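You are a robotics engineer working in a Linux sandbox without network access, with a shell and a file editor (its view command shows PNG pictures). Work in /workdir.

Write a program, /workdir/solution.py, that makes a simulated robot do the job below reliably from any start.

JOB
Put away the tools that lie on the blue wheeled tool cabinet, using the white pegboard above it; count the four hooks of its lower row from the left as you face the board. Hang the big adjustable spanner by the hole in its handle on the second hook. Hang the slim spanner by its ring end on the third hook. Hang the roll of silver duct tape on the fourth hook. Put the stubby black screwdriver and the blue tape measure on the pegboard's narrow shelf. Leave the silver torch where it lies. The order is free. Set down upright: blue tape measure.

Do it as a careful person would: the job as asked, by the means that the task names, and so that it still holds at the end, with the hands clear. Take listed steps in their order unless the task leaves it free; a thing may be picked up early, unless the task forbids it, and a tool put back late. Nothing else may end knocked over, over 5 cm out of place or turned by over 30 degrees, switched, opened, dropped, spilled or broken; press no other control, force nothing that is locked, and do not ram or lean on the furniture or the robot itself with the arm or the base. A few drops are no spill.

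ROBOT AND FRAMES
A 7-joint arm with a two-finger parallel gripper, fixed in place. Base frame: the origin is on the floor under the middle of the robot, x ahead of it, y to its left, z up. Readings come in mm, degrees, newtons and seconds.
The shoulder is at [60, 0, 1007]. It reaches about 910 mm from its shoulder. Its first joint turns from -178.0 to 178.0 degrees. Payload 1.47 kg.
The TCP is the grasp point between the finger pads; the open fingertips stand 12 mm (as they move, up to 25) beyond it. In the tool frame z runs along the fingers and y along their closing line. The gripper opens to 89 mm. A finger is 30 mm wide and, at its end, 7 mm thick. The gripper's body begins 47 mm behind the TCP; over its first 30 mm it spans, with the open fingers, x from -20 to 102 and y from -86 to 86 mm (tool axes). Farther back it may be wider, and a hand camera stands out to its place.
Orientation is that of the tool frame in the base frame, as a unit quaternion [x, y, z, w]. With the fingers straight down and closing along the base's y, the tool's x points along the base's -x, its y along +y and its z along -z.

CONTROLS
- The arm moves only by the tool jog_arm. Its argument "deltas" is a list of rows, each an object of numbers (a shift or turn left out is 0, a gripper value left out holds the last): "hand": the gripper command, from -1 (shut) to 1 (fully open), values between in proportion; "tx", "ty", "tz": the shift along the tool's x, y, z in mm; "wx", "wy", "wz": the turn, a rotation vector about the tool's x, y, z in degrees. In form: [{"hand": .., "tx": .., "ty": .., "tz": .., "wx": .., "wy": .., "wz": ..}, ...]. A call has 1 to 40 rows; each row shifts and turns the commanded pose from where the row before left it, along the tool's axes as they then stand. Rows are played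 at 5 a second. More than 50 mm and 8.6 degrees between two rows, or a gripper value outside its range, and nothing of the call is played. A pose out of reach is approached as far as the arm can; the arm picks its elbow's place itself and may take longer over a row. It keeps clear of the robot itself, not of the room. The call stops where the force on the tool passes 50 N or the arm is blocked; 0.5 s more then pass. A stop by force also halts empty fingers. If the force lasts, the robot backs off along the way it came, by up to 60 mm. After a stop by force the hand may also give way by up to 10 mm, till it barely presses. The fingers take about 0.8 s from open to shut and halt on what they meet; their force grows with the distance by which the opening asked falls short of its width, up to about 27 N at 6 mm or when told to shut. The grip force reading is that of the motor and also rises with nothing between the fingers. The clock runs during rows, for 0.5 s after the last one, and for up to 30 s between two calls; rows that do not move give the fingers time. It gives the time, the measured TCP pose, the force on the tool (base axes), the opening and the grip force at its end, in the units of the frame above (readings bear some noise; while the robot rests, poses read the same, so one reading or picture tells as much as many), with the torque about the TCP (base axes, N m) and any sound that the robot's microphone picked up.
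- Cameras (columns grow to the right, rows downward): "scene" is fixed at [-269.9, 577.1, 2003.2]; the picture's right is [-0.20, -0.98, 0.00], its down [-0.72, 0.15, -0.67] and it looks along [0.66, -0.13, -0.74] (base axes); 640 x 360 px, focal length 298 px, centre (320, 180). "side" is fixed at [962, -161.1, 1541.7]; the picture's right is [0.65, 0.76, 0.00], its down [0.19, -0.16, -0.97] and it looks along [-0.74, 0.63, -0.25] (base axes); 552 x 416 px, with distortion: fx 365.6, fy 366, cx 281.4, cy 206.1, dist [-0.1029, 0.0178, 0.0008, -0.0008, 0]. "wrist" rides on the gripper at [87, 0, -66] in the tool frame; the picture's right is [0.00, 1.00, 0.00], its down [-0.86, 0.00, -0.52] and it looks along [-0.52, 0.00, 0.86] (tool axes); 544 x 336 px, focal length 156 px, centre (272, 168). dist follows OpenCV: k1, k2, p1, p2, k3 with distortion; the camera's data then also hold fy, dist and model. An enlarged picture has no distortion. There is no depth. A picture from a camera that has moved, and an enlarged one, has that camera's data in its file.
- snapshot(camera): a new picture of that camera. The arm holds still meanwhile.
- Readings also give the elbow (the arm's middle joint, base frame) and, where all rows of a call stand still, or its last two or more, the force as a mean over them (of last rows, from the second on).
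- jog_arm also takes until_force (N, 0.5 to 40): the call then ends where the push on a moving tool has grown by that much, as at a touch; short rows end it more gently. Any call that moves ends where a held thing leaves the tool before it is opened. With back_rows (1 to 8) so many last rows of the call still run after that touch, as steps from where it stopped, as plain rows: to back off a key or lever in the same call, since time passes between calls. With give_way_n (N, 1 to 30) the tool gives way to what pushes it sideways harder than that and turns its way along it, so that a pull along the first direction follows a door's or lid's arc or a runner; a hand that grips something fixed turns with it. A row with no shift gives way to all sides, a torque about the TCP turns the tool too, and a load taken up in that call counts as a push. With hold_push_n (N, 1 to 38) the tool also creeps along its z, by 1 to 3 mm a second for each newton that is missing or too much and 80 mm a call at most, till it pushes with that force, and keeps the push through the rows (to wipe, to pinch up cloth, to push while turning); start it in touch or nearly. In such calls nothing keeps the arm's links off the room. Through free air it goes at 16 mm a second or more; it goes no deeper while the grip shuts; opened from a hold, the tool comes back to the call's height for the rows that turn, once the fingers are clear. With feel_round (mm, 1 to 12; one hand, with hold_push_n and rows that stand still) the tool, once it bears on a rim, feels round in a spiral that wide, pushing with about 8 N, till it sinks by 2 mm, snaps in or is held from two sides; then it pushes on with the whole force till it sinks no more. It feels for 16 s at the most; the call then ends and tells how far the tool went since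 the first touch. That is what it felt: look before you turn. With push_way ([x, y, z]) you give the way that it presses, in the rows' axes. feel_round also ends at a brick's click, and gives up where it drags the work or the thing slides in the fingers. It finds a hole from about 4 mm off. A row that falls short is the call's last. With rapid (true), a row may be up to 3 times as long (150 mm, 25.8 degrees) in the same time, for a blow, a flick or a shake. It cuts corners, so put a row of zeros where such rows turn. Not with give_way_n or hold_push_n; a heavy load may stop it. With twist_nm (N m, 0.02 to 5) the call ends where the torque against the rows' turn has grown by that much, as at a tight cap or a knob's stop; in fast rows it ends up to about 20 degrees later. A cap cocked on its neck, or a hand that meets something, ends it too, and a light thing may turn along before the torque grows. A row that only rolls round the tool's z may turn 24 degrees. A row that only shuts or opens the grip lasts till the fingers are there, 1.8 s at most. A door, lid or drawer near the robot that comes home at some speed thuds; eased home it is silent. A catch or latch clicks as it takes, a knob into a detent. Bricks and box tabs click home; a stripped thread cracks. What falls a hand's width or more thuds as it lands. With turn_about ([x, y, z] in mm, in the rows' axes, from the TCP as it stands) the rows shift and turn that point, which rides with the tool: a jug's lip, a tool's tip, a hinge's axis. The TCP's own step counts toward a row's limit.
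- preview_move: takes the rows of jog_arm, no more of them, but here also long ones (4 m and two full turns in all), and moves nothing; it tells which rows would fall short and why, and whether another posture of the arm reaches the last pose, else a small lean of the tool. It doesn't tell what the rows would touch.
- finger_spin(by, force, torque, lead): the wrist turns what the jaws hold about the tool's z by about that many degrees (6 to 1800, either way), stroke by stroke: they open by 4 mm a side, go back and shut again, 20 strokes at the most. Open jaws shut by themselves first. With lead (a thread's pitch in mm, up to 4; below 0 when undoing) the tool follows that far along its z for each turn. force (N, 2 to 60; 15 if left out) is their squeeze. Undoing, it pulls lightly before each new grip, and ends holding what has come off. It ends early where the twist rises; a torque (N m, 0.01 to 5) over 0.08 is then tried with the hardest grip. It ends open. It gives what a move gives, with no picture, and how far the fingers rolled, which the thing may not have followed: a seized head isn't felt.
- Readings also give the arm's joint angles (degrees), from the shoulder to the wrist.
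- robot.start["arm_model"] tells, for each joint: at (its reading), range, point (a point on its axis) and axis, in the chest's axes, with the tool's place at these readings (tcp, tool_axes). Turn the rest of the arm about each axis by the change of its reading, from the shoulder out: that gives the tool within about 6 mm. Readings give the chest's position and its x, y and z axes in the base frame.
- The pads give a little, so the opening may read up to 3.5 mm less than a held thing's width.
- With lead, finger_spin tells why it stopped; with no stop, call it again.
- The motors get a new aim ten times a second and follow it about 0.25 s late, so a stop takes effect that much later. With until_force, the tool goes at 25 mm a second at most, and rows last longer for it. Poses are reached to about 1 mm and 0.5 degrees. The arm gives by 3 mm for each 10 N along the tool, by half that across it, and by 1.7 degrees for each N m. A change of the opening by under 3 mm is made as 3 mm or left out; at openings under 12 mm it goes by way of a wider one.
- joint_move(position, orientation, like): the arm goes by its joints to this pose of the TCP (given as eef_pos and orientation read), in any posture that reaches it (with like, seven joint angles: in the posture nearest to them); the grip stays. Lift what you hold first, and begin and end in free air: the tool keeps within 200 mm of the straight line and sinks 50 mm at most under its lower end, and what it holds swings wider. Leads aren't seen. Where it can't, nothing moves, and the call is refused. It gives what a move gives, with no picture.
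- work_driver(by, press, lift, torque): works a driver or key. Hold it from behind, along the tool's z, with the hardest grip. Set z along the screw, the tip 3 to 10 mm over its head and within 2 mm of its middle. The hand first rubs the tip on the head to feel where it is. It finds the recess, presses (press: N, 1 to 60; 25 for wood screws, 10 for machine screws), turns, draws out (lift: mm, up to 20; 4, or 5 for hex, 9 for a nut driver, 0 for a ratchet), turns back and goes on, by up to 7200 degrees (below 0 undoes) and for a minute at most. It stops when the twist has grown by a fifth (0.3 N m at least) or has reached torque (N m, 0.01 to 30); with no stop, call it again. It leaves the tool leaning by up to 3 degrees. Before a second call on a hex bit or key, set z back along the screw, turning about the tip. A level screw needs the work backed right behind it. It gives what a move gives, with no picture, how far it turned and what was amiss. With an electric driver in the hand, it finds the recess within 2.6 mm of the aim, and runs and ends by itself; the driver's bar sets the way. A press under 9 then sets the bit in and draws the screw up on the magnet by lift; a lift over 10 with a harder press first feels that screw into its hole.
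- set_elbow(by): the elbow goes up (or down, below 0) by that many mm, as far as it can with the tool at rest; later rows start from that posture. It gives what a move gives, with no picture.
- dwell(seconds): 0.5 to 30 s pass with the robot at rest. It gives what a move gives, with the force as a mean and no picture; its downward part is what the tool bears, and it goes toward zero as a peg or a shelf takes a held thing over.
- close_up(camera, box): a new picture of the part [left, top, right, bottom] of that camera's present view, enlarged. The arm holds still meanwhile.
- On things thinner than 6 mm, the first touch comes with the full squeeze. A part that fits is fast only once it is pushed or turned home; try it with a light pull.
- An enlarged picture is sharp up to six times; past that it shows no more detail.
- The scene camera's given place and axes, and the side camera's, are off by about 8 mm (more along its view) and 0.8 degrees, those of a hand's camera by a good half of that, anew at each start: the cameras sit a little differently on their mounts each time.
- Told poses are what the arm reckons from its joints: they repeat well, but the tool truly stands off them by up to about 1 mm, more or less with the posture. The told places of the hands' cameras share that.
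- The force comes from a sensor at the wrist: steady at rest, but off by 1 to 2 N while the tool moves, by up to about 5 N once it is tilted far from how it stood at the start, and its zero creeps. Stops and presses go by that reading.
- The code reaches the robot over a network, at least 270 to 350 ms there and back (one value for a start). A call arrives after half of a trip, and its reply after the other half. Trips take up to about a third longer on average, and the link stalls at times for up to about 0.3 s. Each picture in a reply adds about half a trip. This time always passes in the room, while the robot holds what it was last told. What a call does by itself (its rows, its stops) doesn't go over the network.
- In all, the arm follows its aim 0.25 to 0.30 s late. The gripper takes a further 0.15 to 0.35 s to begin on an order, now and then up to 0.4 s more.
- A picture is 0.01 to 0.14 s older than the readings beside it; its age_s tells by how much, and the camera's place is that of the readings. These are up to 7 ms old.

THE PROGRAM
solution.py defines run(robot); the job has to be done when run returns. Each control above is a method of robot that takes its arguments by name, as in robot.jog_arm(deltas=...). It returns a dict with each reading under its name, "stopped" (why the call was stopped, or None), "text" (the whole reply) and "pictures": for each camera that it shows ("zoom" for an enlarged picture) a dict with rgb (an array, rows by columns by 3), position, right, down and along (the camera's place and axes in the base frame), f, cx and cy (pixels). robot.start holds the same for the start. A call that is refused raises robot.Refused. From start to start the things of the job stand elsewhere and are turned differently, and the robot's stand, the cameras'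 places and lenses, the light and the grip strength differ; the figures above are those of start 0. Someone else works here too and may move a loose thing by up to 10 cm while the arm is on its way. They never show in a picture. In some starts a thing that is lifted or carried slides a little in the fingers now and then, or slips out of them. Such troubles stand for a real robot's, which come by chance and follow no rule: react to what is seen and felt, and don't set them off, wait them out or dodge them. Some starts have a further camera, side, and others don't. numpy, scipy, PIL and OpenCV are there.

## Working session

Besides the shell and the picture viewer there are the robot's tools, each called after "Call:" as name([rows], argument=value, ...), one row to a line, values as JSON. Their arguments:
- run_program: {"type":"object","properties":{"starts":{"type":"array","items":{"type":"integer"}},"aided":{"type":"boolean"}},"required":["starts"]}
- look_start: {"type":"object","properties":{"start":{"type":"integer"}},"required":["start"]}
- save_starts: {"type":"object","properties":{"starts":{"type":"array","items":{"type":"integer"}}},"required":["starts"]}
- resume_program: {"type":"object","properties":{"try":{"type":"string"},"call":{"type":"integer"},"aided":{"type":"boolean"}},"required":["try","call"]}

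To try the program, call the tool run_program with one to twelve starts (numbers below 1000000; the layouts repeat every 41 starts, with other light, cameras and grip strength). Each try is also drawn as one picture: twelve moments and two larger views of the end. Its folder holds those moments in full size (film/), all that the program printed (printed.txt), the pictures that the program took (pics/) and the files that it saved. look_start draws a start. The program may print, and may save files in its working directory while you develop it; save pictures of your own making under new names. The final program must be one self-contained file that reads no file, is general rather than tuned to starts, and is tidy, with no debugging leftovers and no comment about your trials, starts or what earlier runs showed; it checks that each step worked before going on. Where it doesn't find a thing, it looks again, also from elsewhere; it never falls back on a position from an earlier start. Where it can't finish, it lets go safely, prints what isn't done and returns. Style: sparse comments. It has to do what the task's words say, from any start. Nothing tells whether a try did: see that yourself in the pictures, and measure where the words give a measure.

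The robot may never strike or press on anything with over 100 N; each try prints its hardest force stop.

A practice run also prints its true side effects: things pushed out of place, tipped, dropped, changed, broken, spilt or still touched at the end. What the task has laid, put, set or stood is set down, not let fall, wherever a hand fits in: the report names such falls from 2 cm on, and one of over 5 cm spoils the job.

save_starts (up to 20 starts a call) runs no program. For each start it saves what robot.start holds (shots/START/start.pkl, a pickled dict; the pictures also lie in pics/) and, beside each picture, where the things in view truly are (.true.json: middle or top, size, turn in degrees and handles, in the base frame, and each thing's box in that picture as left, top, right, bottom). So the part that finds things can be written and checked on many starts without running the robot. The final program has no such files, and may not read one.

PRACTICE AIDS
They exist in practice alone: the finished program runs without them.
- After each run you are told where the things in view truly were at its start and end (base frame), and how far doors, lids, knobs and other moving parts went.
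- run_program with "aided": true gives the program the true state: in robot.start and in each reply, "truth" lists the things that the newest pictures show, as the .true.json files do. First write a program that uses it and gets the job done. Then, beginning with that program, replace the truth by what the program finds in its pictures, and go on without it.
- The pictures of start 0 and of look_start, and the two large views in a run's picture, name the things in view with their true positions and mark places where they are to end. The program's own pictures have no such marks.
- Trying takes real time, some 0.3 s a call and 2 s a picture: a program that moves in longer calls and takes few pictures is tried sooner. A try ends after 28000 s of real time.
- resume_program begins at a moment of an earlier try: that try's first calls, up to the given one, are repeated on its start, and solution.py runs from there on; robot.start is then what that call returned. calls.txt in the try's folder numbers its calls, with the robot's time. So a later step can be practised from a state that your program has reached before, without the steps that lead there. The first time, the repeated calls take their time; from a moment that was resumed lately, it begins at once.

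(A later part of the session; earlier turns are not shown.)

View /workdir/view/m.png

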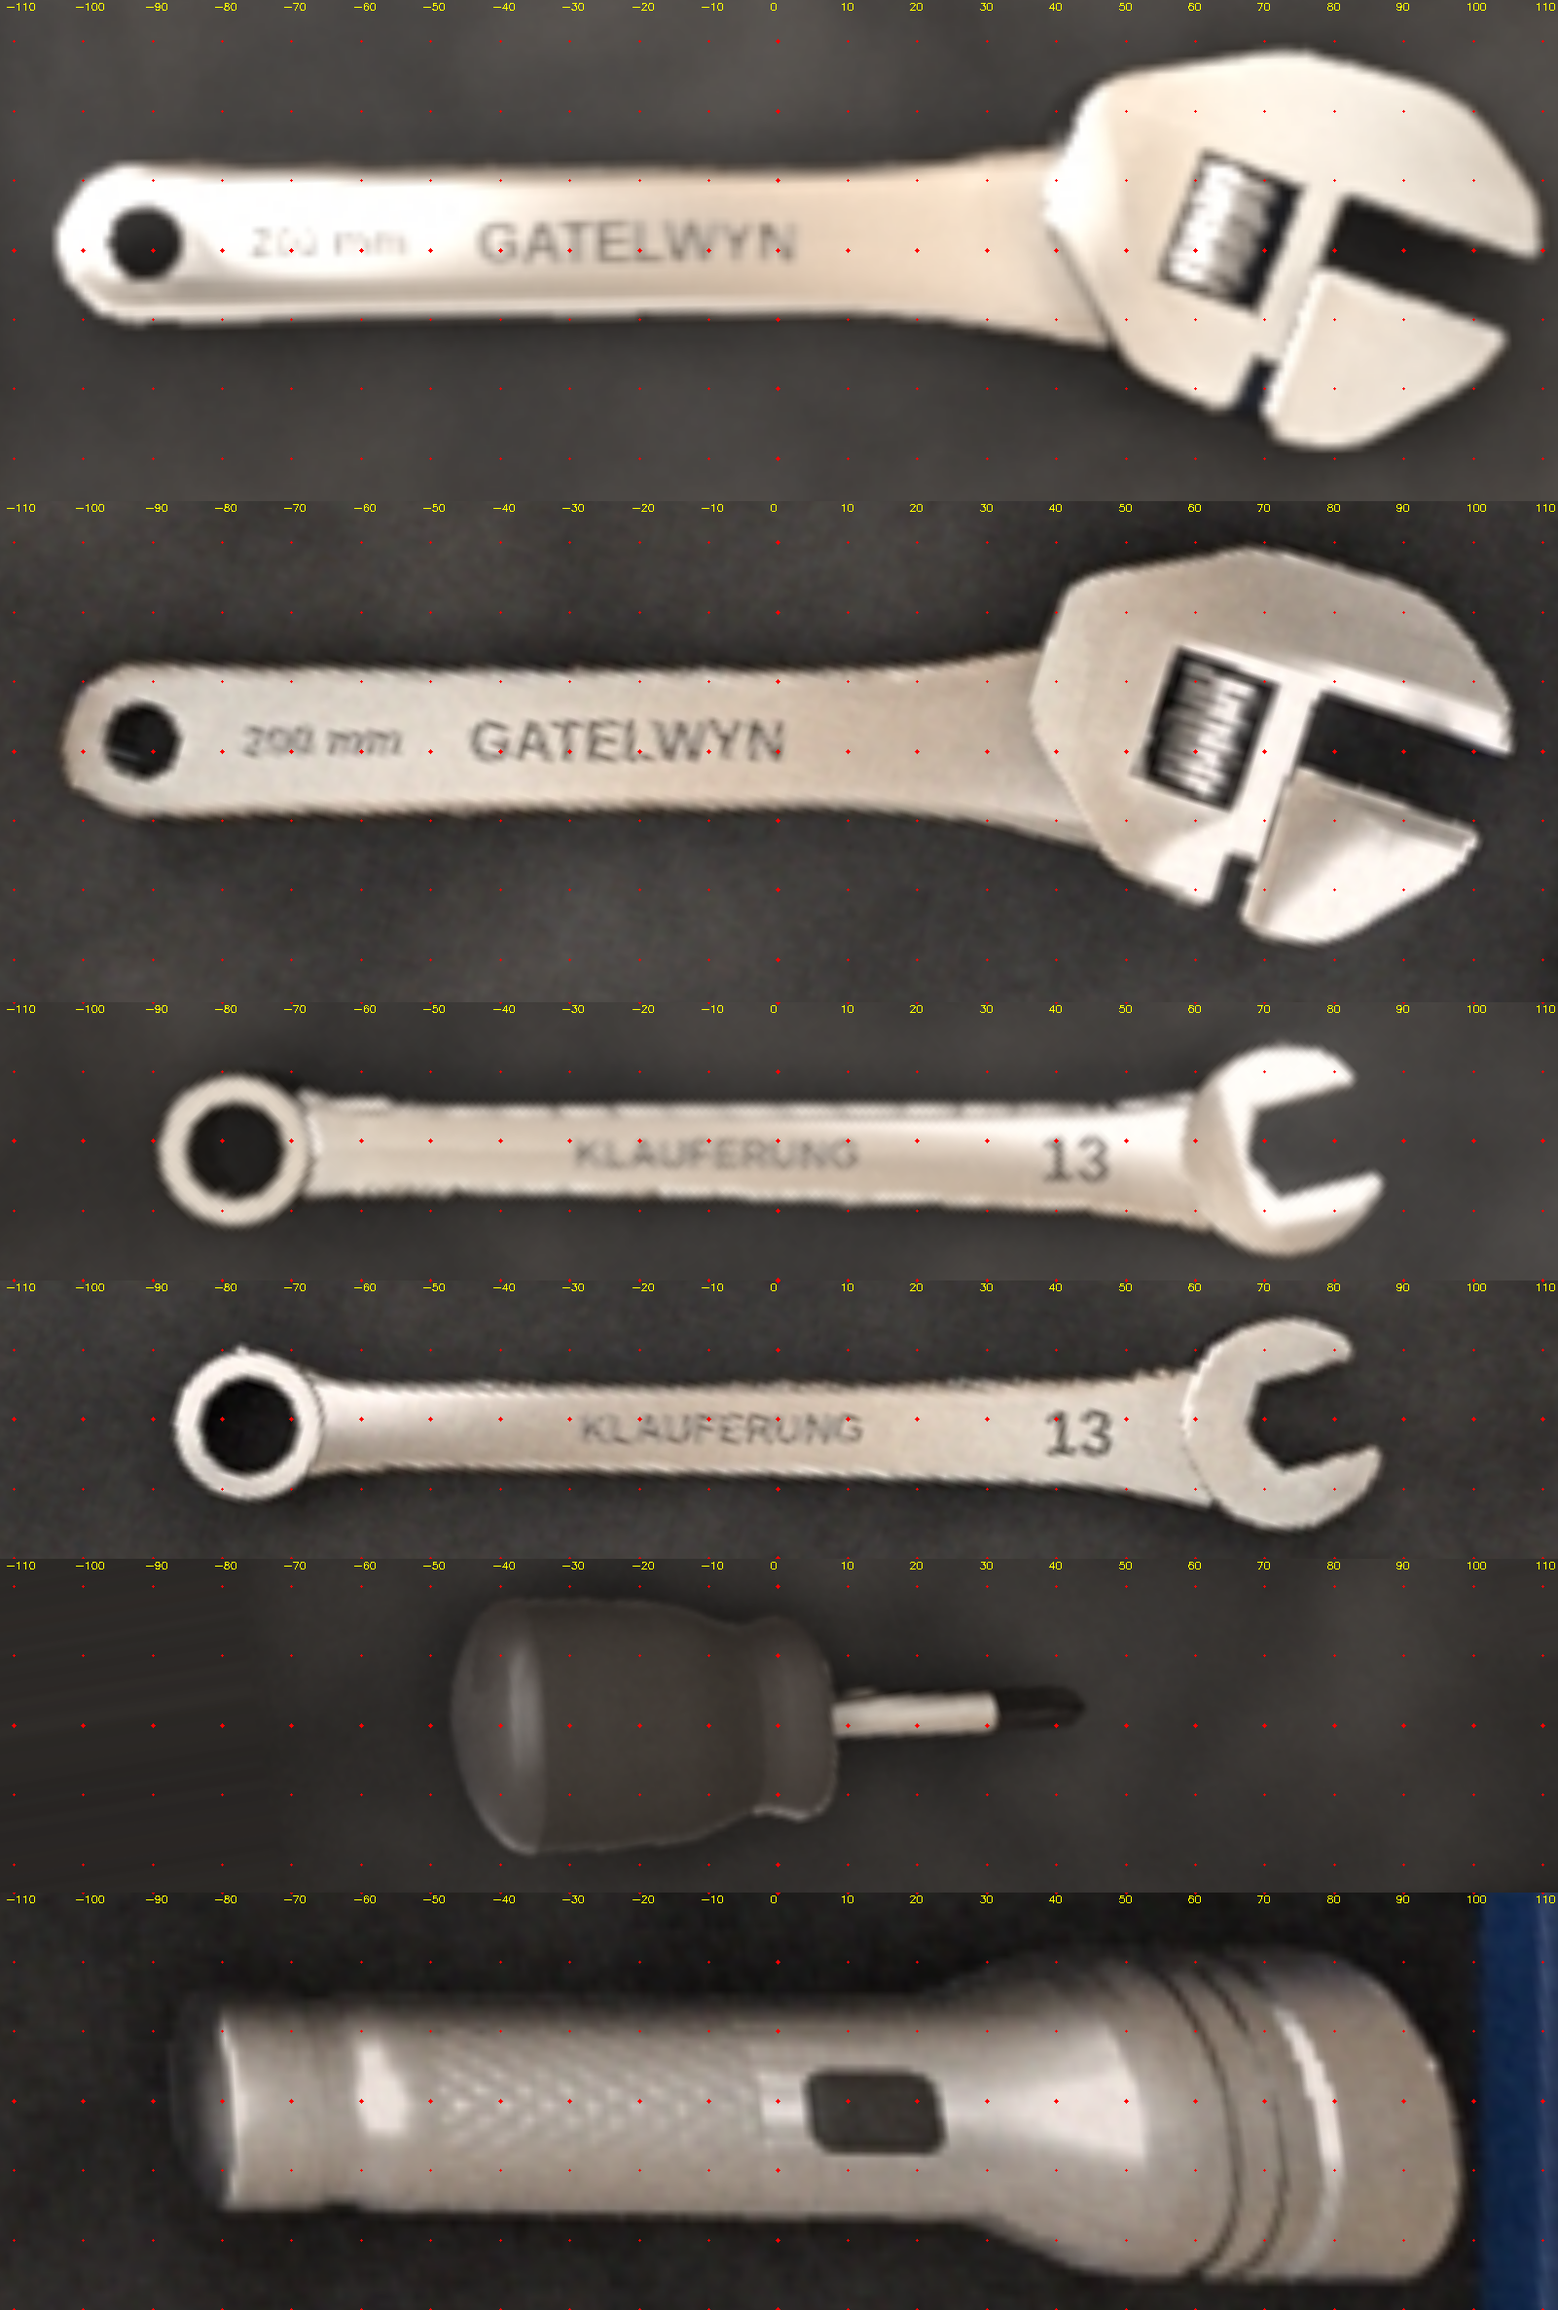

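```bash
cd /workdir; ls; ls dev dev/src; cat dev/src/10_head.py dev/src/20_arm.py
```

```text
dev
pics
runs
shots
solution.py
start0
view
dev:
cal0.py
collect.py
dbg.py
ex1.py
ex2.py
ex3.py
exlib.py
kin.py
lib.py
meas.py
meas2.py
mont.py
spy.py
src
summ.py
t_cab.py
t_room.py
x0.npy
zero.py

dev/src:
10_head.py
20_arm.py
30_eyes.py
"""Put the tools on the cabinet away on the pegboard.

Work is done in a room frame: x runs right along the board, y into the board
(its face is y = 0) and z up from the floor. Lengths are in mm, angles in degrees.
"""
from collections import namedtuple

import cv2
import numpy as np
from scipy import ndimage
from scipy.optimize import least_squares
from scipy.spatial.transform import Rotation

X, Y, Z = np.eye(3)
inv = np.linalg.inv
rng = np.random.default_rng(0)

MAT = 960.0
CABINET = np.array([333.0, 226.0])
RIM_WIDTH, RIM_HEIGHT = 10.0, 12.0
PEG_PITCH = 25.4
SHELF_HALF, SHELF_DEPTH, LIP_HEIGHT = 266.0, 92.0, 14.0


class Trouble(Exception):
    """A step did not work out."""


class Lost(Trouble):
    """The carried thing has left the fingers."""


# ---------------------------------------------------------------- geometry

def unit(v):
    v = np.asarray(v, float)
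    return v / np.maximum(np.linalg.norm(v, axis=-1, keepdims=True), 1e-9)


def frame(p=(0, 0, 0), R=np.eye(3)):
    p, R = np.asarray(p, float), np.asarray(R, float)
    T = np.zeros(np.broadcast_shapes(p.shape[:-1], R.shape[:-2]) + (4, 4))
    T[..., :3, :3], T[..., :3, 3], T[..., 3, 3] = R, p, 1
    return T


def spin(axis, angle):
    a = np.radians(angle)
    i, j = (axis + 1) % 3, (axis + 2) % 3
    R = np.zeros(np.shape(a) + (3, 3))
    R[..., axis, axis] = 1
    R[..., i, i] = R[..., j, j] = np.cos(a)
    R[..., j, i], R[..., i, j] = np.sin(a), -np.sin(a)
    return R


def turn(axis, angle):
    return frame(R=spin(axis, angle))


def twist(v):
    """Frames from rows of a shift and a rotation vector."""
    v = np.asarray(v, float)
    return frame(v[..., :3], Rotation.from_rotvec(v[..., 3:], degrees=True).as_matrix())


def untwist(T):
    return np.r_[T[:3, 3], Rotation.from_matrix(T[:3, :3]).as_rotvec(degrees=True)]


def apart(A, B):
    """Distance and angle between two poses."""
    d = untwist(inv(A) @ B)
    return np.linalg.norm(d[:3]), np.linalg.norm(d[3:])


def axes(z, x):
    z = unit(z)
    x = unit(x - np.dot(x, z) * z)
    return np.stack([x, np.cross(z, x), z], 1)


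def moved(T, points):
    return np.asarray(points, float) @ np.swapaxes(T[..., :3, :3], -1, -2) + T[..., None, :3, 3]


def at(T, point):
    return T[..., :3, :3] @ np.asarray(point, float) + T[..., :3, 3]


def between(A, B, step, angle):
    """Poses from after A up to B, no more than a step or an angle apart."""
    d = untwist(inv(A) @ B)
    n = int(np.ceil(max(np.linalg.norm(d[:3]) / step, np.linalg.norm(d[3:]) / angle, 1e-6)))
    return list(A @ twist(np.arange(1, n + 1)[:, None] / n * d))


def heading(v):
    return np.degrees(np.arctan2(v[1], v[0]))


def grid(*ranges):
    return np.stack(np.meshgrid(*ranges, indexing="ij"), -1).reshape(-1, len(ranges)).astype(float)


def block(low, high):
    """An obstacle: middle, half sizes, yaw and corner radius in plan."""
    low, high = np.array(low, float), np.array(high, float)
    return np.r_[(low + high) / 2, (high - low) / 2, 0, 0]


def gaps(balls, blocks):
    """For each ball (x, y, z, radius), its distance from the nearest block."""
    best = np.full(balls.shape[:-1], 1e3)
    for x, y, z, hx, hy, hz, yaw, r in blocks:
        c, s = np.cos(np.radians(yaw)), np.sin(np.radians(yaw))
        dx, dy = balls[..., 0] - x, balls[..., 1] - y
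        plan = np.hypot(np.maximum(np.abs(c * dx + s * dy) - hx + r, 0),
                        np.maximum(np.abs(c * dy - s * dx) - hy + r, 0)) - r
        best = np.minimum(best, np.hypot(np.maximum(plan, 0), np.maximum(np.abs(balls[..., 2] - z) - hz, 0)))
    return best - balls[..., 3]


def carried(T, balls):
    p = moved(T, balls[:, :3])
    return np.concatenate([p, np.broadcast_to(balls[:, 3:], p.shape[:-1] + (1,))], -1)


# ---------------------------------------------------------------- the arm

SHOULDER = np.array([60.0, 0, 1007])
UPPER, FORE, WRIST = np.array([[52.5, 0, 293], [-77.5, 0, 342.5], [-76, 0, 246.8]])
FLIP = np.diag([-1.0, -1, 1])
OPEN = 88.9
MAST = [block((-140, 130, 700), (-60, 210, 1500)), block((-135, 80, 1495), (15, 260, 1595))]
COLUMN = [block((-10, -70, 600), (130, 70, 1070))]
UPPER_BALLS = np.array([[20, 0, 170, 70], [52, 0, 250, 62], [52, 45, 293, 62], [52, -45, 293, 62]], float)
FORE_BALLS = np.array([[-45, 0, 35, 65], [-77, 0, 90, 54], [-77, 0, 150, 52], [-77, 0, 210, 52]], float)
YOKE_BALLS = np.array([[0, s * y, z, r] for s in (-1, 1) for y, z, r in ((35, -85, 42), (50, -40, 40), (48, 0, 44))], float)
WRIST_BALLS = np.array([[0, 0, 0, 48], [-40, 0, 10, 50], [-76, 0, -5, 50], [-76, 0, 35, 46]], float)


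def finger_tip(width):
    """How far the fingertips stand beyond the TCP at an opening."""
    return np.sqrt(55.0 ** 2 - (35.5 - (OPEN - width) / 2) ** 2) - 30


def hand_balls(width):
    tip, w = finger_tip(width), width / 2
    side = [(x, w + 4, tip - z, 4) for x in (-11, 0, 11) for z in (4, 13)]
    side += [(x, w + 7, tip - z, 7) for x in (-8, 8) for z in (20, 33)]
    side += [(0, w + 13, tip - 47, 15), (0, 44 + 0.8 * w, -44 - 0.6 * w, 12), (0, 30 + w, -40 - 0.3 * w, 12),
             (0, 31, -69, 24), (0, 25, -100, 31), (0, 17, -135, 38), (-45, 8, -100, 21)]
    middle = [(0, 0, -69, 24), (0, 0, -175, 41), (0, -45, -175, 14), (95, 0, -88, 24), (62, 0, -116, 14)]
    return np.array(side + [(x, -y, z, r) for x, y, z, r in side] + middle, float)


def links(q):
    """Frames of the upper arm, forearm, wrist yoke, wrist and tool in the base frame."""
    R3 = spin(2, q[..., 0]) @ spin(1, q[..., 1]) @ spin(2, q[..., 2])
    R4 = R3 @ spin(1, q[..., 3])
    R5 = R4 @ spin(2, q[..., 4])
    R6 = R5 @ spin(1, q[..., 5])
    elbow = SHOULDER + R3 @ UPPER
    wrist = elbow + R4 @ FORE
    return (frame(SHOULDER, R3), frame(elbow, R4), frame(wrist, R5), frame(wrist, R6),
            frame(wrist + R6 @ WRIST, R6 @ spin(2, q[..., 6]) @ FLIP))


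def solve(T, limits):
    """Joint angles that give a tool pose, sampled over the last joint."""
    q7 = np.arange(limits[6, 0], limits[6, 1], 2.0)
    R6 = T[:3, :3] @ FLIP @ spin(2, -q7)
    wrist = T[:3, 3] - SHOULDER - R6 @ WRIST
    a, b = np.linalg.norm(UPPER), np.linalg.norm(FORE)
    bend = ((wrist ** 2).sum(1) - a * a - b * b) / (2 * a * b)
    q7, R6, wrist, bend = (v[np.abs(bend) < 0.985] for v in (q7, R6, wrist, bend))
    q4 = np.degrees(np.arccos(bend) + np.arctan2(UPPER[0], UPPER[2]) - np.arctan2(FORE[0], FORE[2]))
    R4 = spin(1, q4)
    w, w3 = unit(wrist), unit(UPPER + R4 @ FORE)
    cone = (w3 * R4[:, :, 2]).sum(1)
    f3 = unit(R4[:, :, 2] - cone[:, None] * w3)
    lean = (R6[:, :, 1] * w).sum(1)
    e1 = unit(R6[:, :, 1] - lean[:, None] * w)
    swivel = -cone * lean / np.sqrt((1 - cone ** 2) * (1 - lean ** 2) + 1e-12)
    found = []
    for side in (1, -1):
        f = swivel[:, None] * e1 + side * np.sqrt(np.clip(1 - swivel ** 2, 0, 1))[:, None] * np.cross(w, e1)
        R3 = np.stack([w, f, np.cross(w, f)], 2) @ np.stack([w3, f3, np.cross(w3, f3)], 1)
        M = np.swapaxes(R3 @ R4, 1, 2) @ R6
        for s in (1, -1):
            q = np.degrees([np.arctan2(s * R3[:, 1, 2], s * R3[:, 0, 2]), s * np.arccos(np.clip(R3[:, 2, 2], -1, 1)),
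                            np.arctan2(s * R3[:, 2, 1], -s * R3[:, 2, 0]), np.radians(q4),
                            np.arctan2(-M[:, 0, 1], M[:, 1, 1]), np.arctan2(-M[:, 2, 0], M[:, 2, 2]), np.radians(q7)])
            found.append(q.T[np.abs(swivel) < 1])
    q = np.concatenate(found)
    return q[((q > limits[:, 0]) & (q < limits[:, 1])).all(1)]


class Arm:
    """Moves the robot in the room frame, clear of the blocks it is given."""

    def __init__(self, robot):
        self.robot, self.reading = robot, robot.start
        self.limits = np.array(robot.start["arm_model"]["range"]) + [8, -8]
        self.room = np.eye(4)
        self.blocks = []
        self.load = None
        self.held_width = None

    @property
    def pose(self):
        R = Rotation.from_quat(self.reading["orientation"]).as_matrix()
        return inv(self.room) @ frame(self.reading["eef_pos"], R)

    @property
    def joints(self):
        return np.array(self.reading["joint angles"], float)

    @property
    def width(self):
        return self.reading["width"]

    @property
    def force(self):
        return self.room[:3, :3].T @ np.array(self.reading.get("mean force", self.reading["contact_force"]))

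    def tool_balls(self, width=None, load=None):
        balls = hand_balls(self.width if width is None else width)
        load = self.load if load is None else load
        return balls if load is None else np.vstack([balls, load])

    def arm_gap(self, q, blocks):
        parts = [carried(T, b) for T, b in zip(links(q), (UPPER_BALLS, FORE_BALLS, YOKE_BALLS, WRIST_BALLS))]
        balls = np.concatenate(parts, -2)
        own = np.minimum(gaps(balls, MAST).min(-1), gaps(balls[..., 8:, :], COLUMN).min(-1))
        balls[..., :3] = moved(inv(self.room), balls[..., :3])
        return np.minimum(own, gaps(balls, blocks).min(-1))

    def gap(self, q):
        tool, balls = links(q)[4], self.tool_balls()
        own = gaps(carried(tool, balls), MAST + COLUMN).min(-1) - 20
        own = np.minimum(own, np.minimum(150 - q[..., 3], 160 - q[..., 5]) * 4)
        room = gaps(carried(inv(self.room) @ tool, balls), self.blocks).min(-1)
        return np.minimum(np.minimum(own, room), self.arm_gap(q, self.blocks))

    def strain(self, q):
        """A cost for postures with a low elbow, a stretched arm or a joint near its stop."""
        room = np.minimum(q - self.limits[:, 0], self.limits[:, 1] - q)
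        return (np.clip(25 - room, 0, None).sum(-1) * 3 + np.clip(np.abs(q[..., 3] - 90) - 30, 0, None) * 3
                + (1300 - links(q)[1][..., 2, 3]) * 0.5)

    def postures(self, poses, blocks):
        """Ways through the poses without a jump of the joints: their first and last postures and a cost."""
        track = [solve(self.room @ poses[0], self.limits)]
        for before, T in zip(poses, poses[1:]):
            q = solve(self.room @ T, self.limits)
            if not len(q) or not len(track[0]):
                return np.zeros((0, 7)), np.zeros((0, 7)), np.zeros(0)
            jump = np.linalg.norm(track[-1][:, None] - q, axis=2)
            distance, angle = apart(before, T)
            smooth = jump.min(1) < 14 + 0.7 * distance + 2.5 * angle
            track = [t[smooth] for t in track + [q[jump.argmin(1)]]]
        track = np.array(track)
        gap = self.arm_gap(track, blocks).min(0)
        cost = self.strain(track).max(0) + np.clip(50 - gap, 0, None) * 2
        return track[0, gap > 8], track[-1, gap > 8], cost[gap > 8]

    def passable(self, a, b, need):
        q = np.linspace(a, b, int(np.abs(b - a).max() / 2) + 2)
        away = np.abs(q - a).max(1), np.abs(q - b).max(1)
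        gap = self.gap(q)
        return (gap >= np.minimum(need, np.minimum(gap[0] + 0.5 * away[0], gap[-1] + 0.5 * away[1]) - 1)).all()

    def route(self, goal, need=25):
        """Postures that lead to the goal, by growing a tree from each end."""
        start = self.joints
        if self.passable(start, goal, need):
            return [goal]
        trees = [[(start, None)], [(goal, None)]]
        for n in range(500):
            spread = 20 + n / 5
            aim = start + rng.random() * (goal - start) + rng.normal(0, spread, 7)
            aim = np.clip(aim, *self.limits.T)
            if self.gap(aim) < need + 10:
                continue
            ends = []
            for tree in trees:
                node = min(tree, key=lambda t: np.linalg.norm(t[0] - aim))
                if self.passable(node[0], aim, need):
                    tree.append((aim, node))
                    ends.append(tree[-1])
            if len(ends) == 2:
                path, node = [], ends[0]
                while node:
                    path.insert(0, node[0])
                    node = node[1]
                node = ends[1][1]
                while node:
                    path.append(node[0])
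                    node = node[1]
                return self.shorten(path, need)[1:]
        raise Trouble("no clear way for the arm")

    def shorten(self, path, need):
        for _ in range(25):
            i = rng.integers(1, len(path) - 1)
            if self.passable(path[i - 1], path[i + 1], need):
                del path[i]
                if len(path) == 2:
                    break
                continue
            q = path[i] + rng.random(7) * 0.6 * ((path[i - 1] + path[i + 1]) / 2 - path[i])
            if self.gap(q) > need and self.passable(path[i - 1], q, need) and self.passable(q, path[i + 1], need):
                path[i] = q
        return path

    def take(self, reply):
        self.reading = reply
        if self.held_width is not None and self.width < self.held_width * 0.55:
            self.held_width = self.load = None
            raise Lost("it slipped out of the fingers")
        return reply["stopped"]

    def travel(self, goals, costs):
        """Go to the tool pose that the postures share, planning anew if the elbow goes its own way."""
        target = inv(self.room) @ links(goals[0])[4]
        stuck = 0
        for _ in range(14):
            way = [self.joints] + self.route(goals[(costs + np.linalg.norm(goals - self.joints, axis=1)).argmin()])
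            dense = np.concatenate([np.linspace(a, b, int(np.abs(b - a).max()) + 2)[1:] for a, b in zip(way, way[1:])])
            poses = inv(self.room) @ links(dense)[4]
            step, angle = (40, 8) if self.load is None else (25, 6)
            rows, last = [], self.pose
            for i in range(len(poses)):
                ahead = apart(last, poses[min(i + 1, len(poses) - 1)])
                if i == len(poses) - 1 or ahead[0] > step or ahead[1] > angle:
                    rows.append(i)
                    last = poses[i]
            for n in range(0, len(rows), 12):
                leg = rows[n:n + 12]
                stop = self.jog(poses[leg], 49, 8.5)
                if stop and "force" in stop:
                    raise Trouble(f"the arm was stopped on its way ({stop})")
                if not self.is_at(poses[leg[-1]]):
                    stuck += 1
                    if stuck > 1:
                        self.repose(dense[leg[-1]])
                    break
                if leg[-1] != rows[-1] and np.abs(self.joints - dense[leg[-1]]).max() > 30:
                    break
            if self.is_at(target):
                return
        raise Trouble("the arm does not get there")

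    def is_at(self, T):
        distance, angle = apart(self.pose, T)
        return distance < 5 and angle < 2.5

    def repose(self, q):
        """Let the robot change to a posture by its joints, which is only safe in free air."""
        T = links(q)[4]
        if min(self.gap(q), self.gap(self.joints)) > 70:
            try:
                self.take(self.robot.joint_move(position=T[:3, 3].tolist(), like=q.tolist(),
                                                orientation=Rotation.from_matrix(T[:3, :3]).as_quat().tolist()))
            except self.robot.Refused:
                pass

    def reach(self, poses):
        """Go to the handiest of several tool poses; earlier ones are preferred."""
        options = []
        for rank, T in enumerate(poses):
            if gaps(carried(T, self.tool_balls()), self.blocks).min() > 20:
                q, _, cost = self.postures([T], self.blocks)
                if len(q):
                    options.append(((cost + np.linalg.norm(q - self.joints, axis=1)).min() + 6 * rank, q, cost))
        if not options:
            raise Trouble("a pose is out of reach")
        self.travel(*min(options, key=lambda o: o[0])[1:])

    def jog(self, poses, step=12.0, angle=4.0, **options):
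        """Go in straight lines through the poses; returns why the arm stopped, if it did."""
        path = [self.pose]
        for T in poses:
            path += between(path[-1], T, step, angle)
        keys = ("tx", "ty", "tz", "wx", "wy", "wz")
        rows = [dict(zip(keys, untwist(inv(a) @ b).tolist())) for a, b in zip(path, path[1:])]
        for i in range(0, len(rows), 40):
            stop = self.take(self.robot.jog_arm(deltas=rows[i:i + 40], **options))
            if stop:
                return stop
        return None

    def shift(self, v, **options):
        return self.jog([frame(v) @ self.pose], **options)

    def rest(self, seconds=0.5):
        self.take(self.robot.dwell(seconds=seconds))
        return self.force

    def set_width(self, width):
        self.take(self.robot.jog_arm(deltas=[{"hand": float(np.clip(2 * width / OPEN - 1, -1, 1))}]))
```

```bash
cd /workdir; cat dev/src/30_eyes.py dev/collect.py dev/dbg.py dev/lib.py dev/spy.py dev/mont.py
```

```text
# ---------------------------------------------------------------- pictures

HAND_CAMERA = frame((87, 0, -66), axes((-0.5176, 0, 0.8556), Y))


class View:
    """A picture and its camera's pose in the room."""

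    def __init__(self, picture, room=np.eye(4), mount=np.eye(4)):
        self.rgb = np.asarray(picture["rgb"], np.float32)
        self.f, self.centre = picture["f"], np.array([picture["cx"], picture["cy"]]) - 0.5
        self.told = frame(picture["position"], axes(picture["along"], np.array(picture["right"], float)))
        self.pose = inv(room) @ self.told @ mount
        self.free = np.ones(self.rgb.shape[:2], np.float32)

    @property
    def eye(self):
        return self.pose[:3, 3]

    def project(self, points):
        p = (points - self.eye) @ self.pose[:3, :3]
        return self.centre + self.f * p[..., :2] / np.maximum(p[..., 2:], 1e-2)

    def rays(self, pixels):
        return np.c_[(pixels - self.centre) / self.f, np.ones(len(pixels))]

    def hide(self, balls):
        for ball in balls:
            depth = (ball[:3] - self.eye) @ self.pose[:3, 2]
            if depth > ball[3] + 15:
                stretch = np.linalg.norm(ball[:3] - self.eye) / depth
                middle = tuple(int(v) for v in self.project(ball[:3]))
                cv2.circle(self.free, middle, int(self.f * (ball[3] + 2) * stretch / depth), 0, -1)

    def flat(self, plane, half, scale, image=None):
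        """The picture laid onto a plane's x and y; also where it is valid."""
        x, y = (np.arange(-h, h + 1e-6, scale) for h in half)
        points = plane[:3, 3] + x[None, :, None] * plane[:3, 0] + y[:, None, None] * plane[:3, 1]
        pixels = self.project(points).astype(np.float32)
        image = self.rgb if image is None else image
        return (cv2.remap(image, pixels, None, cv2.INTER_LINEAR, borderMode=cv2.BORDER_REPLICATE),
                cv2.remap(self.free, pixels, None, cv2.INTER_LINEAR) > 0.99)


def blueness(rgb):
    return (rgb[..., 2] - rgb[..., 0]) / (rgb[..., 2] + rgb[..., 0] + 25)


def aimed(eye, target, up=Z, roll=0.0, raise_by=15.0):
    """A tool pose whose camera sees the target somewhat above the fingers."""
    way = np.subtract(target, eye, dtype=float)
    return frame(eye, axes(way, np.cross(way, up))) @ turn(2, roll) @ turn(0, -raise_by) @ inv(HAND_CAMERA)


class Eyes:
    def __init__(self, arm):
        self.arm, self.mount = arm, np.eye(4)

    def look(self, points=None):
        """A picture of the hand's camera, enlarged to hold the points."""
        arm, whole = self.arm, self.arm.robot.start["pictures"]["wrist"]
        size = np.array(whole["rgb"].shape[1::-1], float)
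        zoom = 1.0
        if points is not None:
            p = moved(inv(arm.pose @ HAND_CAMERA), points)
            pixels = np.clip([whole["cx"], whole["cy"]] + whole["f"] * p[:, :2] / np.maximum(p[:, 2:], 1), 0, size)
            low, high = pixels.min(0), pixels.max(0)
            zoom = min(6.0, (size / (high - low + 4)).min())
        if zoom > 1.1:
            half = size / zoom / 2
            middle = np.clip((low + high) / 2, half, size - half)
            box = np.round(np.r_[middle - half, middle + half]).astype(int).tolist()
            picture = arm.robot.close_up(camera="wrist", box=box)["pictures"]["zoom"]
        else:
            picture = arm.robot.snapshot(camera="wrist")["pictures"]["wrist"]
        view = View(picture, arm.room, self.mount)
        view.hide(carried(arm.pose, hand_balls(arm.width)))
        return view


def find_cabinet(view, near, reach, scale, yaws):
    """The blue rim around the dark mat, searched about a frame: its pose and a score."""
    half = np.array([reach, reach])
    rgb, seen = view.flat(near @ frame((0, 0, MAT + RIM_HEIGHT)), half, scale)
    blue = (np.clip(blueness(rgb) * 5, 0, 1) * seen).astype(np.float32)
    dark = (rgb.mean(2) < 0.42 * np.percentile(view.rgb.mean(2), 80)) * (1 - blue) * seen
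    steps = np.arange(-440, 441, scale)
    spots = np.stack(np.meshgrid(steps, steps), -1)

    def match(yaw):
        out = (np.abs(spots @ spin(2, yaw)[:2, :2]) - CABINET).max(-1)

        def band(middle, width):
            weight = np.exp(-((out - middle) / width) ** 2)
            return (weight / weight.sum()).astype(np.float32)

        score = (cv2.filter2D(blue, -1, band(-5, 7) - band(-30, 12), borderType=cv2.BORDER_CONSTANT)
                 + cv2.filter2D(dark, -1, band(-35, 18) - band(20, 14), borderType=cv2.BORDER_CONSTANT))
        row, column = np.unravel_index(score.argmax(), score.shape)
        return float(score.max()), yaw, np.array([column, row]) * scale - half

    best = max((match(yaw) for yaw in yaws), key=lambda m: m[0])
    score, yaw, middle = max((match(best[1] + d) for d in np.arange(-2, 2.1, 0.5)), key=lambda m: m[0])
    return near @ frame((*middle, 0), spin(2, yaw)), score


def peg_holes(view):
    """Pixels of the pegboard's holes."""
    plane, half = frame((0, 0, 1500), spin(0, 90)), np.array([430.0, 230.0])
    rgb, seen = view.flat(plane, half, 1.0)
    grey = rgb.mean(2)
    board = cv2.medianBlur(grey.astype(np.uint8), 21).astype(np.float32)
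    spot = cv2.GaussianBlur((board - grey) / (board + 5), (0, 0), 2.2)
    if seen.sum() < 1000:
        return np.zeros((0, 2))
    plain = ndimage.minimum_filter(board * seen, 25, mode="constant") > 0.65 * np.percentile(board[seen], 80)
    points = []
    for row, column in np.argwhere((spot == ndimage.maximum_filter(spot, 15)) & (spot > 0.08) & plain):
        weight = np.clip(spot[row - 8:row + 9, column - 8:column + 9] - 0.4 * spot[row, column], 0, None)
        points.append((*(np.array(ndimage.center_of_mass(weight))[::-1] + (column - 8, row - 8) - half), 0))
    points = moved(plane, np.reshape(points, (-1, 3)))
    return view.project(points[unit(points - view.eye)[:, 1] > 0.6])


def fit_board(views, room):
    """From the lattice of holes: the room frame, the hand camera's true mount and the misfit."""
    rays = [view.rays(peg_holes(view)) for view in views]
    if min(len(r) for r in rays) < 25:
        return room, np.eye(4), np.inf

    def board(x):
        return room @ twist([0, x[6], 0, 0, 0, x[7]])

    def hits(x, i):
        T = inv(board(x)) @ views[i].told @ twist(x[:6])
        d = rays[i] @ T[:3, :3].T
        return (T[:3, 3] - d * T[1, 3] / d[:, 1:2])[:, ::2] - x[8:]

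    def wave(x, i):
        return np.exp(2j * np.pi * hits(x, i) / PEG_PITCH).mean(0)

    def misfit(x, cells):
        e = np.concatenate([hits(x, i) - c for i, c in enumerate(cells)]).ravel()
        return np.r_[e / (1 + e * e) ** 0.25, x[:3] / 4, x[3:6] / 0.4]

    tries = [np.r_[np.zeros(6), g, 0, 0] for g in grid(np.arange(-60, 61, 3), np.arange(-4, 4.1, 0.5))]
    x = max(tries, key=lambda x: sum(np.abs(wave(x, i)).sum() for i in range(len(views))))
    x[8:] = np.angle(wave(x, 0)) / (2 * np.pi) * PEG_PITCH
    for n in list(range(1, len(views) + 1)) + [len(views)]:
        cells = [np.round(hits(x, i) / PEG_PITCH - np.angle(wave(x, i)) / (2 * np.pi)) * PEG_PITCH for i in range(n)]
        fit = least_squares(misfit, x, args=(cells,))
        x = fit.x
    return board(x), twist(x[:6]), np.median(np.abs(fit.fun))


import pickle,time
def furniture(cabinet, hooks):
    z = hooks[1][2]
    blocks = [block((-2000, 12, 0), (2000, 500, 3000)), block((-455, 0, 1118), (455, 100, 1800)),
              block((-268, -94, 1219), (268, 0, 1228)), block((-268, -96, 1219), (268, -91, 1243)),
              block((-455, -125, z + 90), (455, 0, 1800)), block((165, -75, z - 65), (228, 0, 1800)),
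              block((-428, -98, z - 95), (-308, 0, z + 25))]
    blocks += [block((h[0] - w, -d, h[2] - 5), (h[0] + w, 0, h[2] + 22)) for h, w, d in zip(hooks[1:], (4, 4, 16), (86, 86, 97))]
    x, y = CABINET
    parts = [block((-x, -y, 0), (x, y, MAT)), block((-x, -y - 45, 0), (x + 70, y, MAT - 25))]
    for s in (-1, 1):
        parts += [block((s * (x - 5) - 5, -y, 0), (s * (x - 5) + 5, y, MAT + RIM_HEIGHT)), block((-x, s * (y - 5) - 5, 0), (x, s * (y - 5) + 5, MAT + RIM_HEIGHT))]
    for p in parts:
        p[:3], p[6] = at(cabinet, p[:3]), heading(cabinet[:, 0])
    return blocks + parts

def run(robot):
    arm=Arm(robot);eyes=Eyes(arm);out={'truth':robot.start.get('truth')};t0=time.time()
    cab,sc=find_cabinet(View(robot.start['pictures']['scene']),np.eye(4),1300,5.0,range(0,180,4))
    if cab[:3,1]@cab[:3,3]<0: cab=cab@turn(2,180)
    arm.room=cab@frame((0,218,0));cab=frame((0,-218,0))
    hooks=np.array([[x,0,1423] for x in (-368,-114,114,368)])
    arm.blocks=furniture(cab,hooks)+[block((-400,-500,0),(400,0,1060)),block((-900,-180,0),(900,0,2000))]
    arm.reach([aimed((x,y,1400),(0,-220,MAT),roll=r) for r in (0,180) for y in (-470,-400) for x in (0,100,-100)])
    v=eyes.look();out['cab']=v
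    c2,sc2=find_cabinet(v,cab,440,2.5,(-3,0,3));print('cab',sc,sc2,untwist(inv(cab)@c2).round(1))
    arm.room=arm.room@c2@frame((0,218,0))
    arm.blocks=furniture(cab,hooks)+[block((-400,-500,0),(400,0,1040)),block((-900,-130,0),(900,0,2000))]
    me=at(inv(arm.room),SHOULDER)[0]*0.4
    views=[]
    for across,rise,roll in ((0,0,0),(-90,0,-55),(110,0,0),(0,40,55),(-110,-30,0)):
        arm.reach([aimed((me+across,-y,z+rise),(me-across*0.4,0,1420-rise),roll=roll*k,raise_by=25) for k in (1,0.7) for y,z in ((270,1440),(300,1410),(340,1380))])
        views.append(eyes.look())
    room,eyes.mount,mis=fit_board(views,arm.room);print('board',untwist(inv(arm.room)@room).round(1),untwist(eyes.mount).round(2),mis)
    cab=inv(room)@arm.room@cab;arm.room=room;out['cal']=views
    arm.blocks=furniture(cab,hooks)+[block((-400,-500,0),(400,0,1040))]
    out['hooks']=[]
    for ex,xs in ((0,(-368,-114,114)),(230,(-114,114,368))):
        arm.reach([aimed((ex+dx,-y,z),(ex,0,1430),raise_by=25) for y,z in ((260,1440),(300,1410),(340,1380)) for dx in (0,-40)])
        for x in xs: out['hooks'].append(eyes.look(grid((x-60,x+60),(-100,0),(1390,1470))))
    out['survey']=[]
    for s in (-1,1):
        arm.reach([aimed((s*x,-y,z),(s*160,-200,MAT),up=Y,roll=r) for r in (0,-s*40,s*40) for x,y,z in ((150,360,1370),(120,400,1350),(80,320,1370),(150,300,1370))])
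        for xs,ys in (((-30,333),(-444,-200)),((-30,333),(-240,8)),((-333,30),(-444,8))):
            out['survey'].append(eyes.look(grid(np.array(xs)*s,ys,(MAT,MAT+40))))
    out['close']=[]
    th={t['name']:t for t in robot.start['truth']}
    for nm,r in (('adjustable spanner',120),('spanner',105),('stubby screwdriver',70),('tape measure',60),('duct tape',80)):
        p=at(inv(arm.room),th[nm]['centre'])
        arm.reach([aimed(p+(dx,-dy,dz),p,up=Y,raise_by=10) for dy,dz in ((60,240),(140,210),(200,190)) for dx in (0,-0.3*p[0])])
        out['close'].append(eyes.look(p+grid((-r,r),(-r,r),(-10,30))))
    out['truth']=arm.reading['truth']
    out['room']=arm.room;out['mount']=eyes.mount;out['cabinet']=cab
    for k in ('cal','hooks','survey','close'): out[k]=[dict(vars(v),rgb=v.rgb.astype(np.uint8),free=v.free.astype(np.uint8)) for v in out[k]]
    out['cab']=dict(vars(out['cab']))
    pickle.dump(out,open('data.pkl','wb'));print(time.time()-t0)
class Spy:
    def __init__(s,robot,log): s._r=robot;s.start=robot.start;s.Refused=robot.Refused;s._log=log;s._last=robot.start;s._n=0
    def __getattr__(s,name):
        f=getattr(s._r,name)
        def call(**k):
            s._n+=1
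            short={a:(np.round(b,1).tolist() if a in('position','like') else b) for a,b in k.items() if a not in('deltas','orientation')}
            if 'deltas' in k: short['rows']=len(k['deltas']);short['sum']={a:round(sum(r.get(a,0) for r in k['deltas']),1) for a in k['deltas'][0]}
            try: r=f(**k)
            except s.Refused as e:
                s._n-=1;print(name,short,'REFUSED',e,'from',s._last['joint angles'],file=s._log,flush=True);raise
            if 'eef_pos' in r:
                s._last=r;extra=[l for l in r['text'].split('\n') if not l.startswith(('time','eef','orient','contact','wrist_t','width','finger_f','joint a','elbow','chest','mean','joints allow','truth'))]
                print(s._n,name,short,'->',r['time'],r['eef_pos'],r['joint angles'],'F',r.get('mean force',r['contact_force']),r['wrist_torque'],'w',r['width'],r['finger_force'],r['stopped'],extra,file=s._log,flush=True)
            else: print(s._n,name,short,file=s._log,flush=True)
            return r
        return call
_run=run
def run(robot):
    return _run(Spy(robot,open('spy.txt','w')))
import glob,pickle,json,os,sys,time
exec(''.join(open(f).read() for f in sorted(glob.glob('/workdir/dev/src/*.py'))))
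np.set_printoptions(precision=2,suppress=True,linewidth=170)
def truth_of(s):
    th={}
    for f in glob.glob(f'/workdir/shots/{s%41}/pics/*.true.json'):
        for t in json.load(open(f))['things']:
            if 'size' in t: th[t['name']]=t
    return th
def true_room(th):
    sh=th['pegboard shelf'];R=spin(2,sh['yaw']);o=np.array(sh['top'])*[1,1,0]
    if R[:,1]@o<0:R=spin(2,sh['yaw']+180)
    return frame(o+R[:,1]*48.7,R)
def load_view(d):
    v=View.__new__(View);v.__dict__.update(d);v.rgb=v.rgb.astype(np.float32);v.free=v.free.astype(np.float32);return v
def montage(ims,cols,name='/workdir/view/m.png',sc=1):
    h=max(i.shape[0] for i in ims);w=max(i.shape[1] for i in ims);rows=(len(ims)+cols-1)//cols
    M=np.zeros((rows*h,cols*w,3),np.uint8)
    for k,i in enumerate(ims): M[k//cols*h:k//cols*h+i.shape[0],k%cols*w:k%cols*w+i.shape[1]]=np.clip(i,0,255)
    if sc!=1: M=cv2.resize(M,None,fx=sc,fy=sc,interpolation=cv2.INTER_AREA)
    cv2.imwrite(name,M[...,::-1])
def datasets():
    for f in sorted(glob.glob('/workdir/runs/*/data.pkl')):
        s=int(f.split('start')[1].split('/')[0]);d=pickle.load(open(f,'rb'))
        for k in ('cal','hooks','survey','close'): d[k]=[load_view(v) for v in d.get(k,[])]
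        yield s,d
import sys,re
for l in open(sys.argv[1]):
    l=re.sub(r"'sum': \{(.*?)\}",lambda m:re.sub(r"'\w+': ","",m.group(1)),l.rstrip())
    l=l.replace("'","").replace(' None []','').replace('jog_arm ','').replace(', ',' ')
    if 'close_up' in l or 'snapshot' in l: continue
    if len(sys.argv)>2 and not(int(sys.argv[2])<=int(l.split()[0] if l[0].isdigit() else sys.argv[2])<=int(sys.argv[3])): continue
    print(l[:420])
import sys,cv2,numpy as np
out=sys.argv[1]; cols=int(sys.argv[2]); sc=float(sys.argv[3]); fs=sys.argv[4:]
ims=[]
for f in fs:
    im=cv2.imread(f)
    if im is None: continue
    im=cv2.resize(im,None,fx=sc,fy=sc,interpolation=cv2.INTER_AREA if sc<1 else cv2.INTER_CUBIC)
    cv2.putText(im,f[-34:],(3,12),0,0.4,(0,0,255),1)
    ims.append(im)
h=max(i.shape[0] for i in ims); w=max(i.shape[1] for i in ims)
rows=(len(ims)+cols-1)//cols
M=np.zeros((rows*h,cols*w,3),np.uint8)
for k,i in enumerate(ims): M[k//cols*h:k//cols*h+i.shape[0],k%cols*w:k%cols*w+i.shape[1]]=i
cv2.imwrite(out,M)
```

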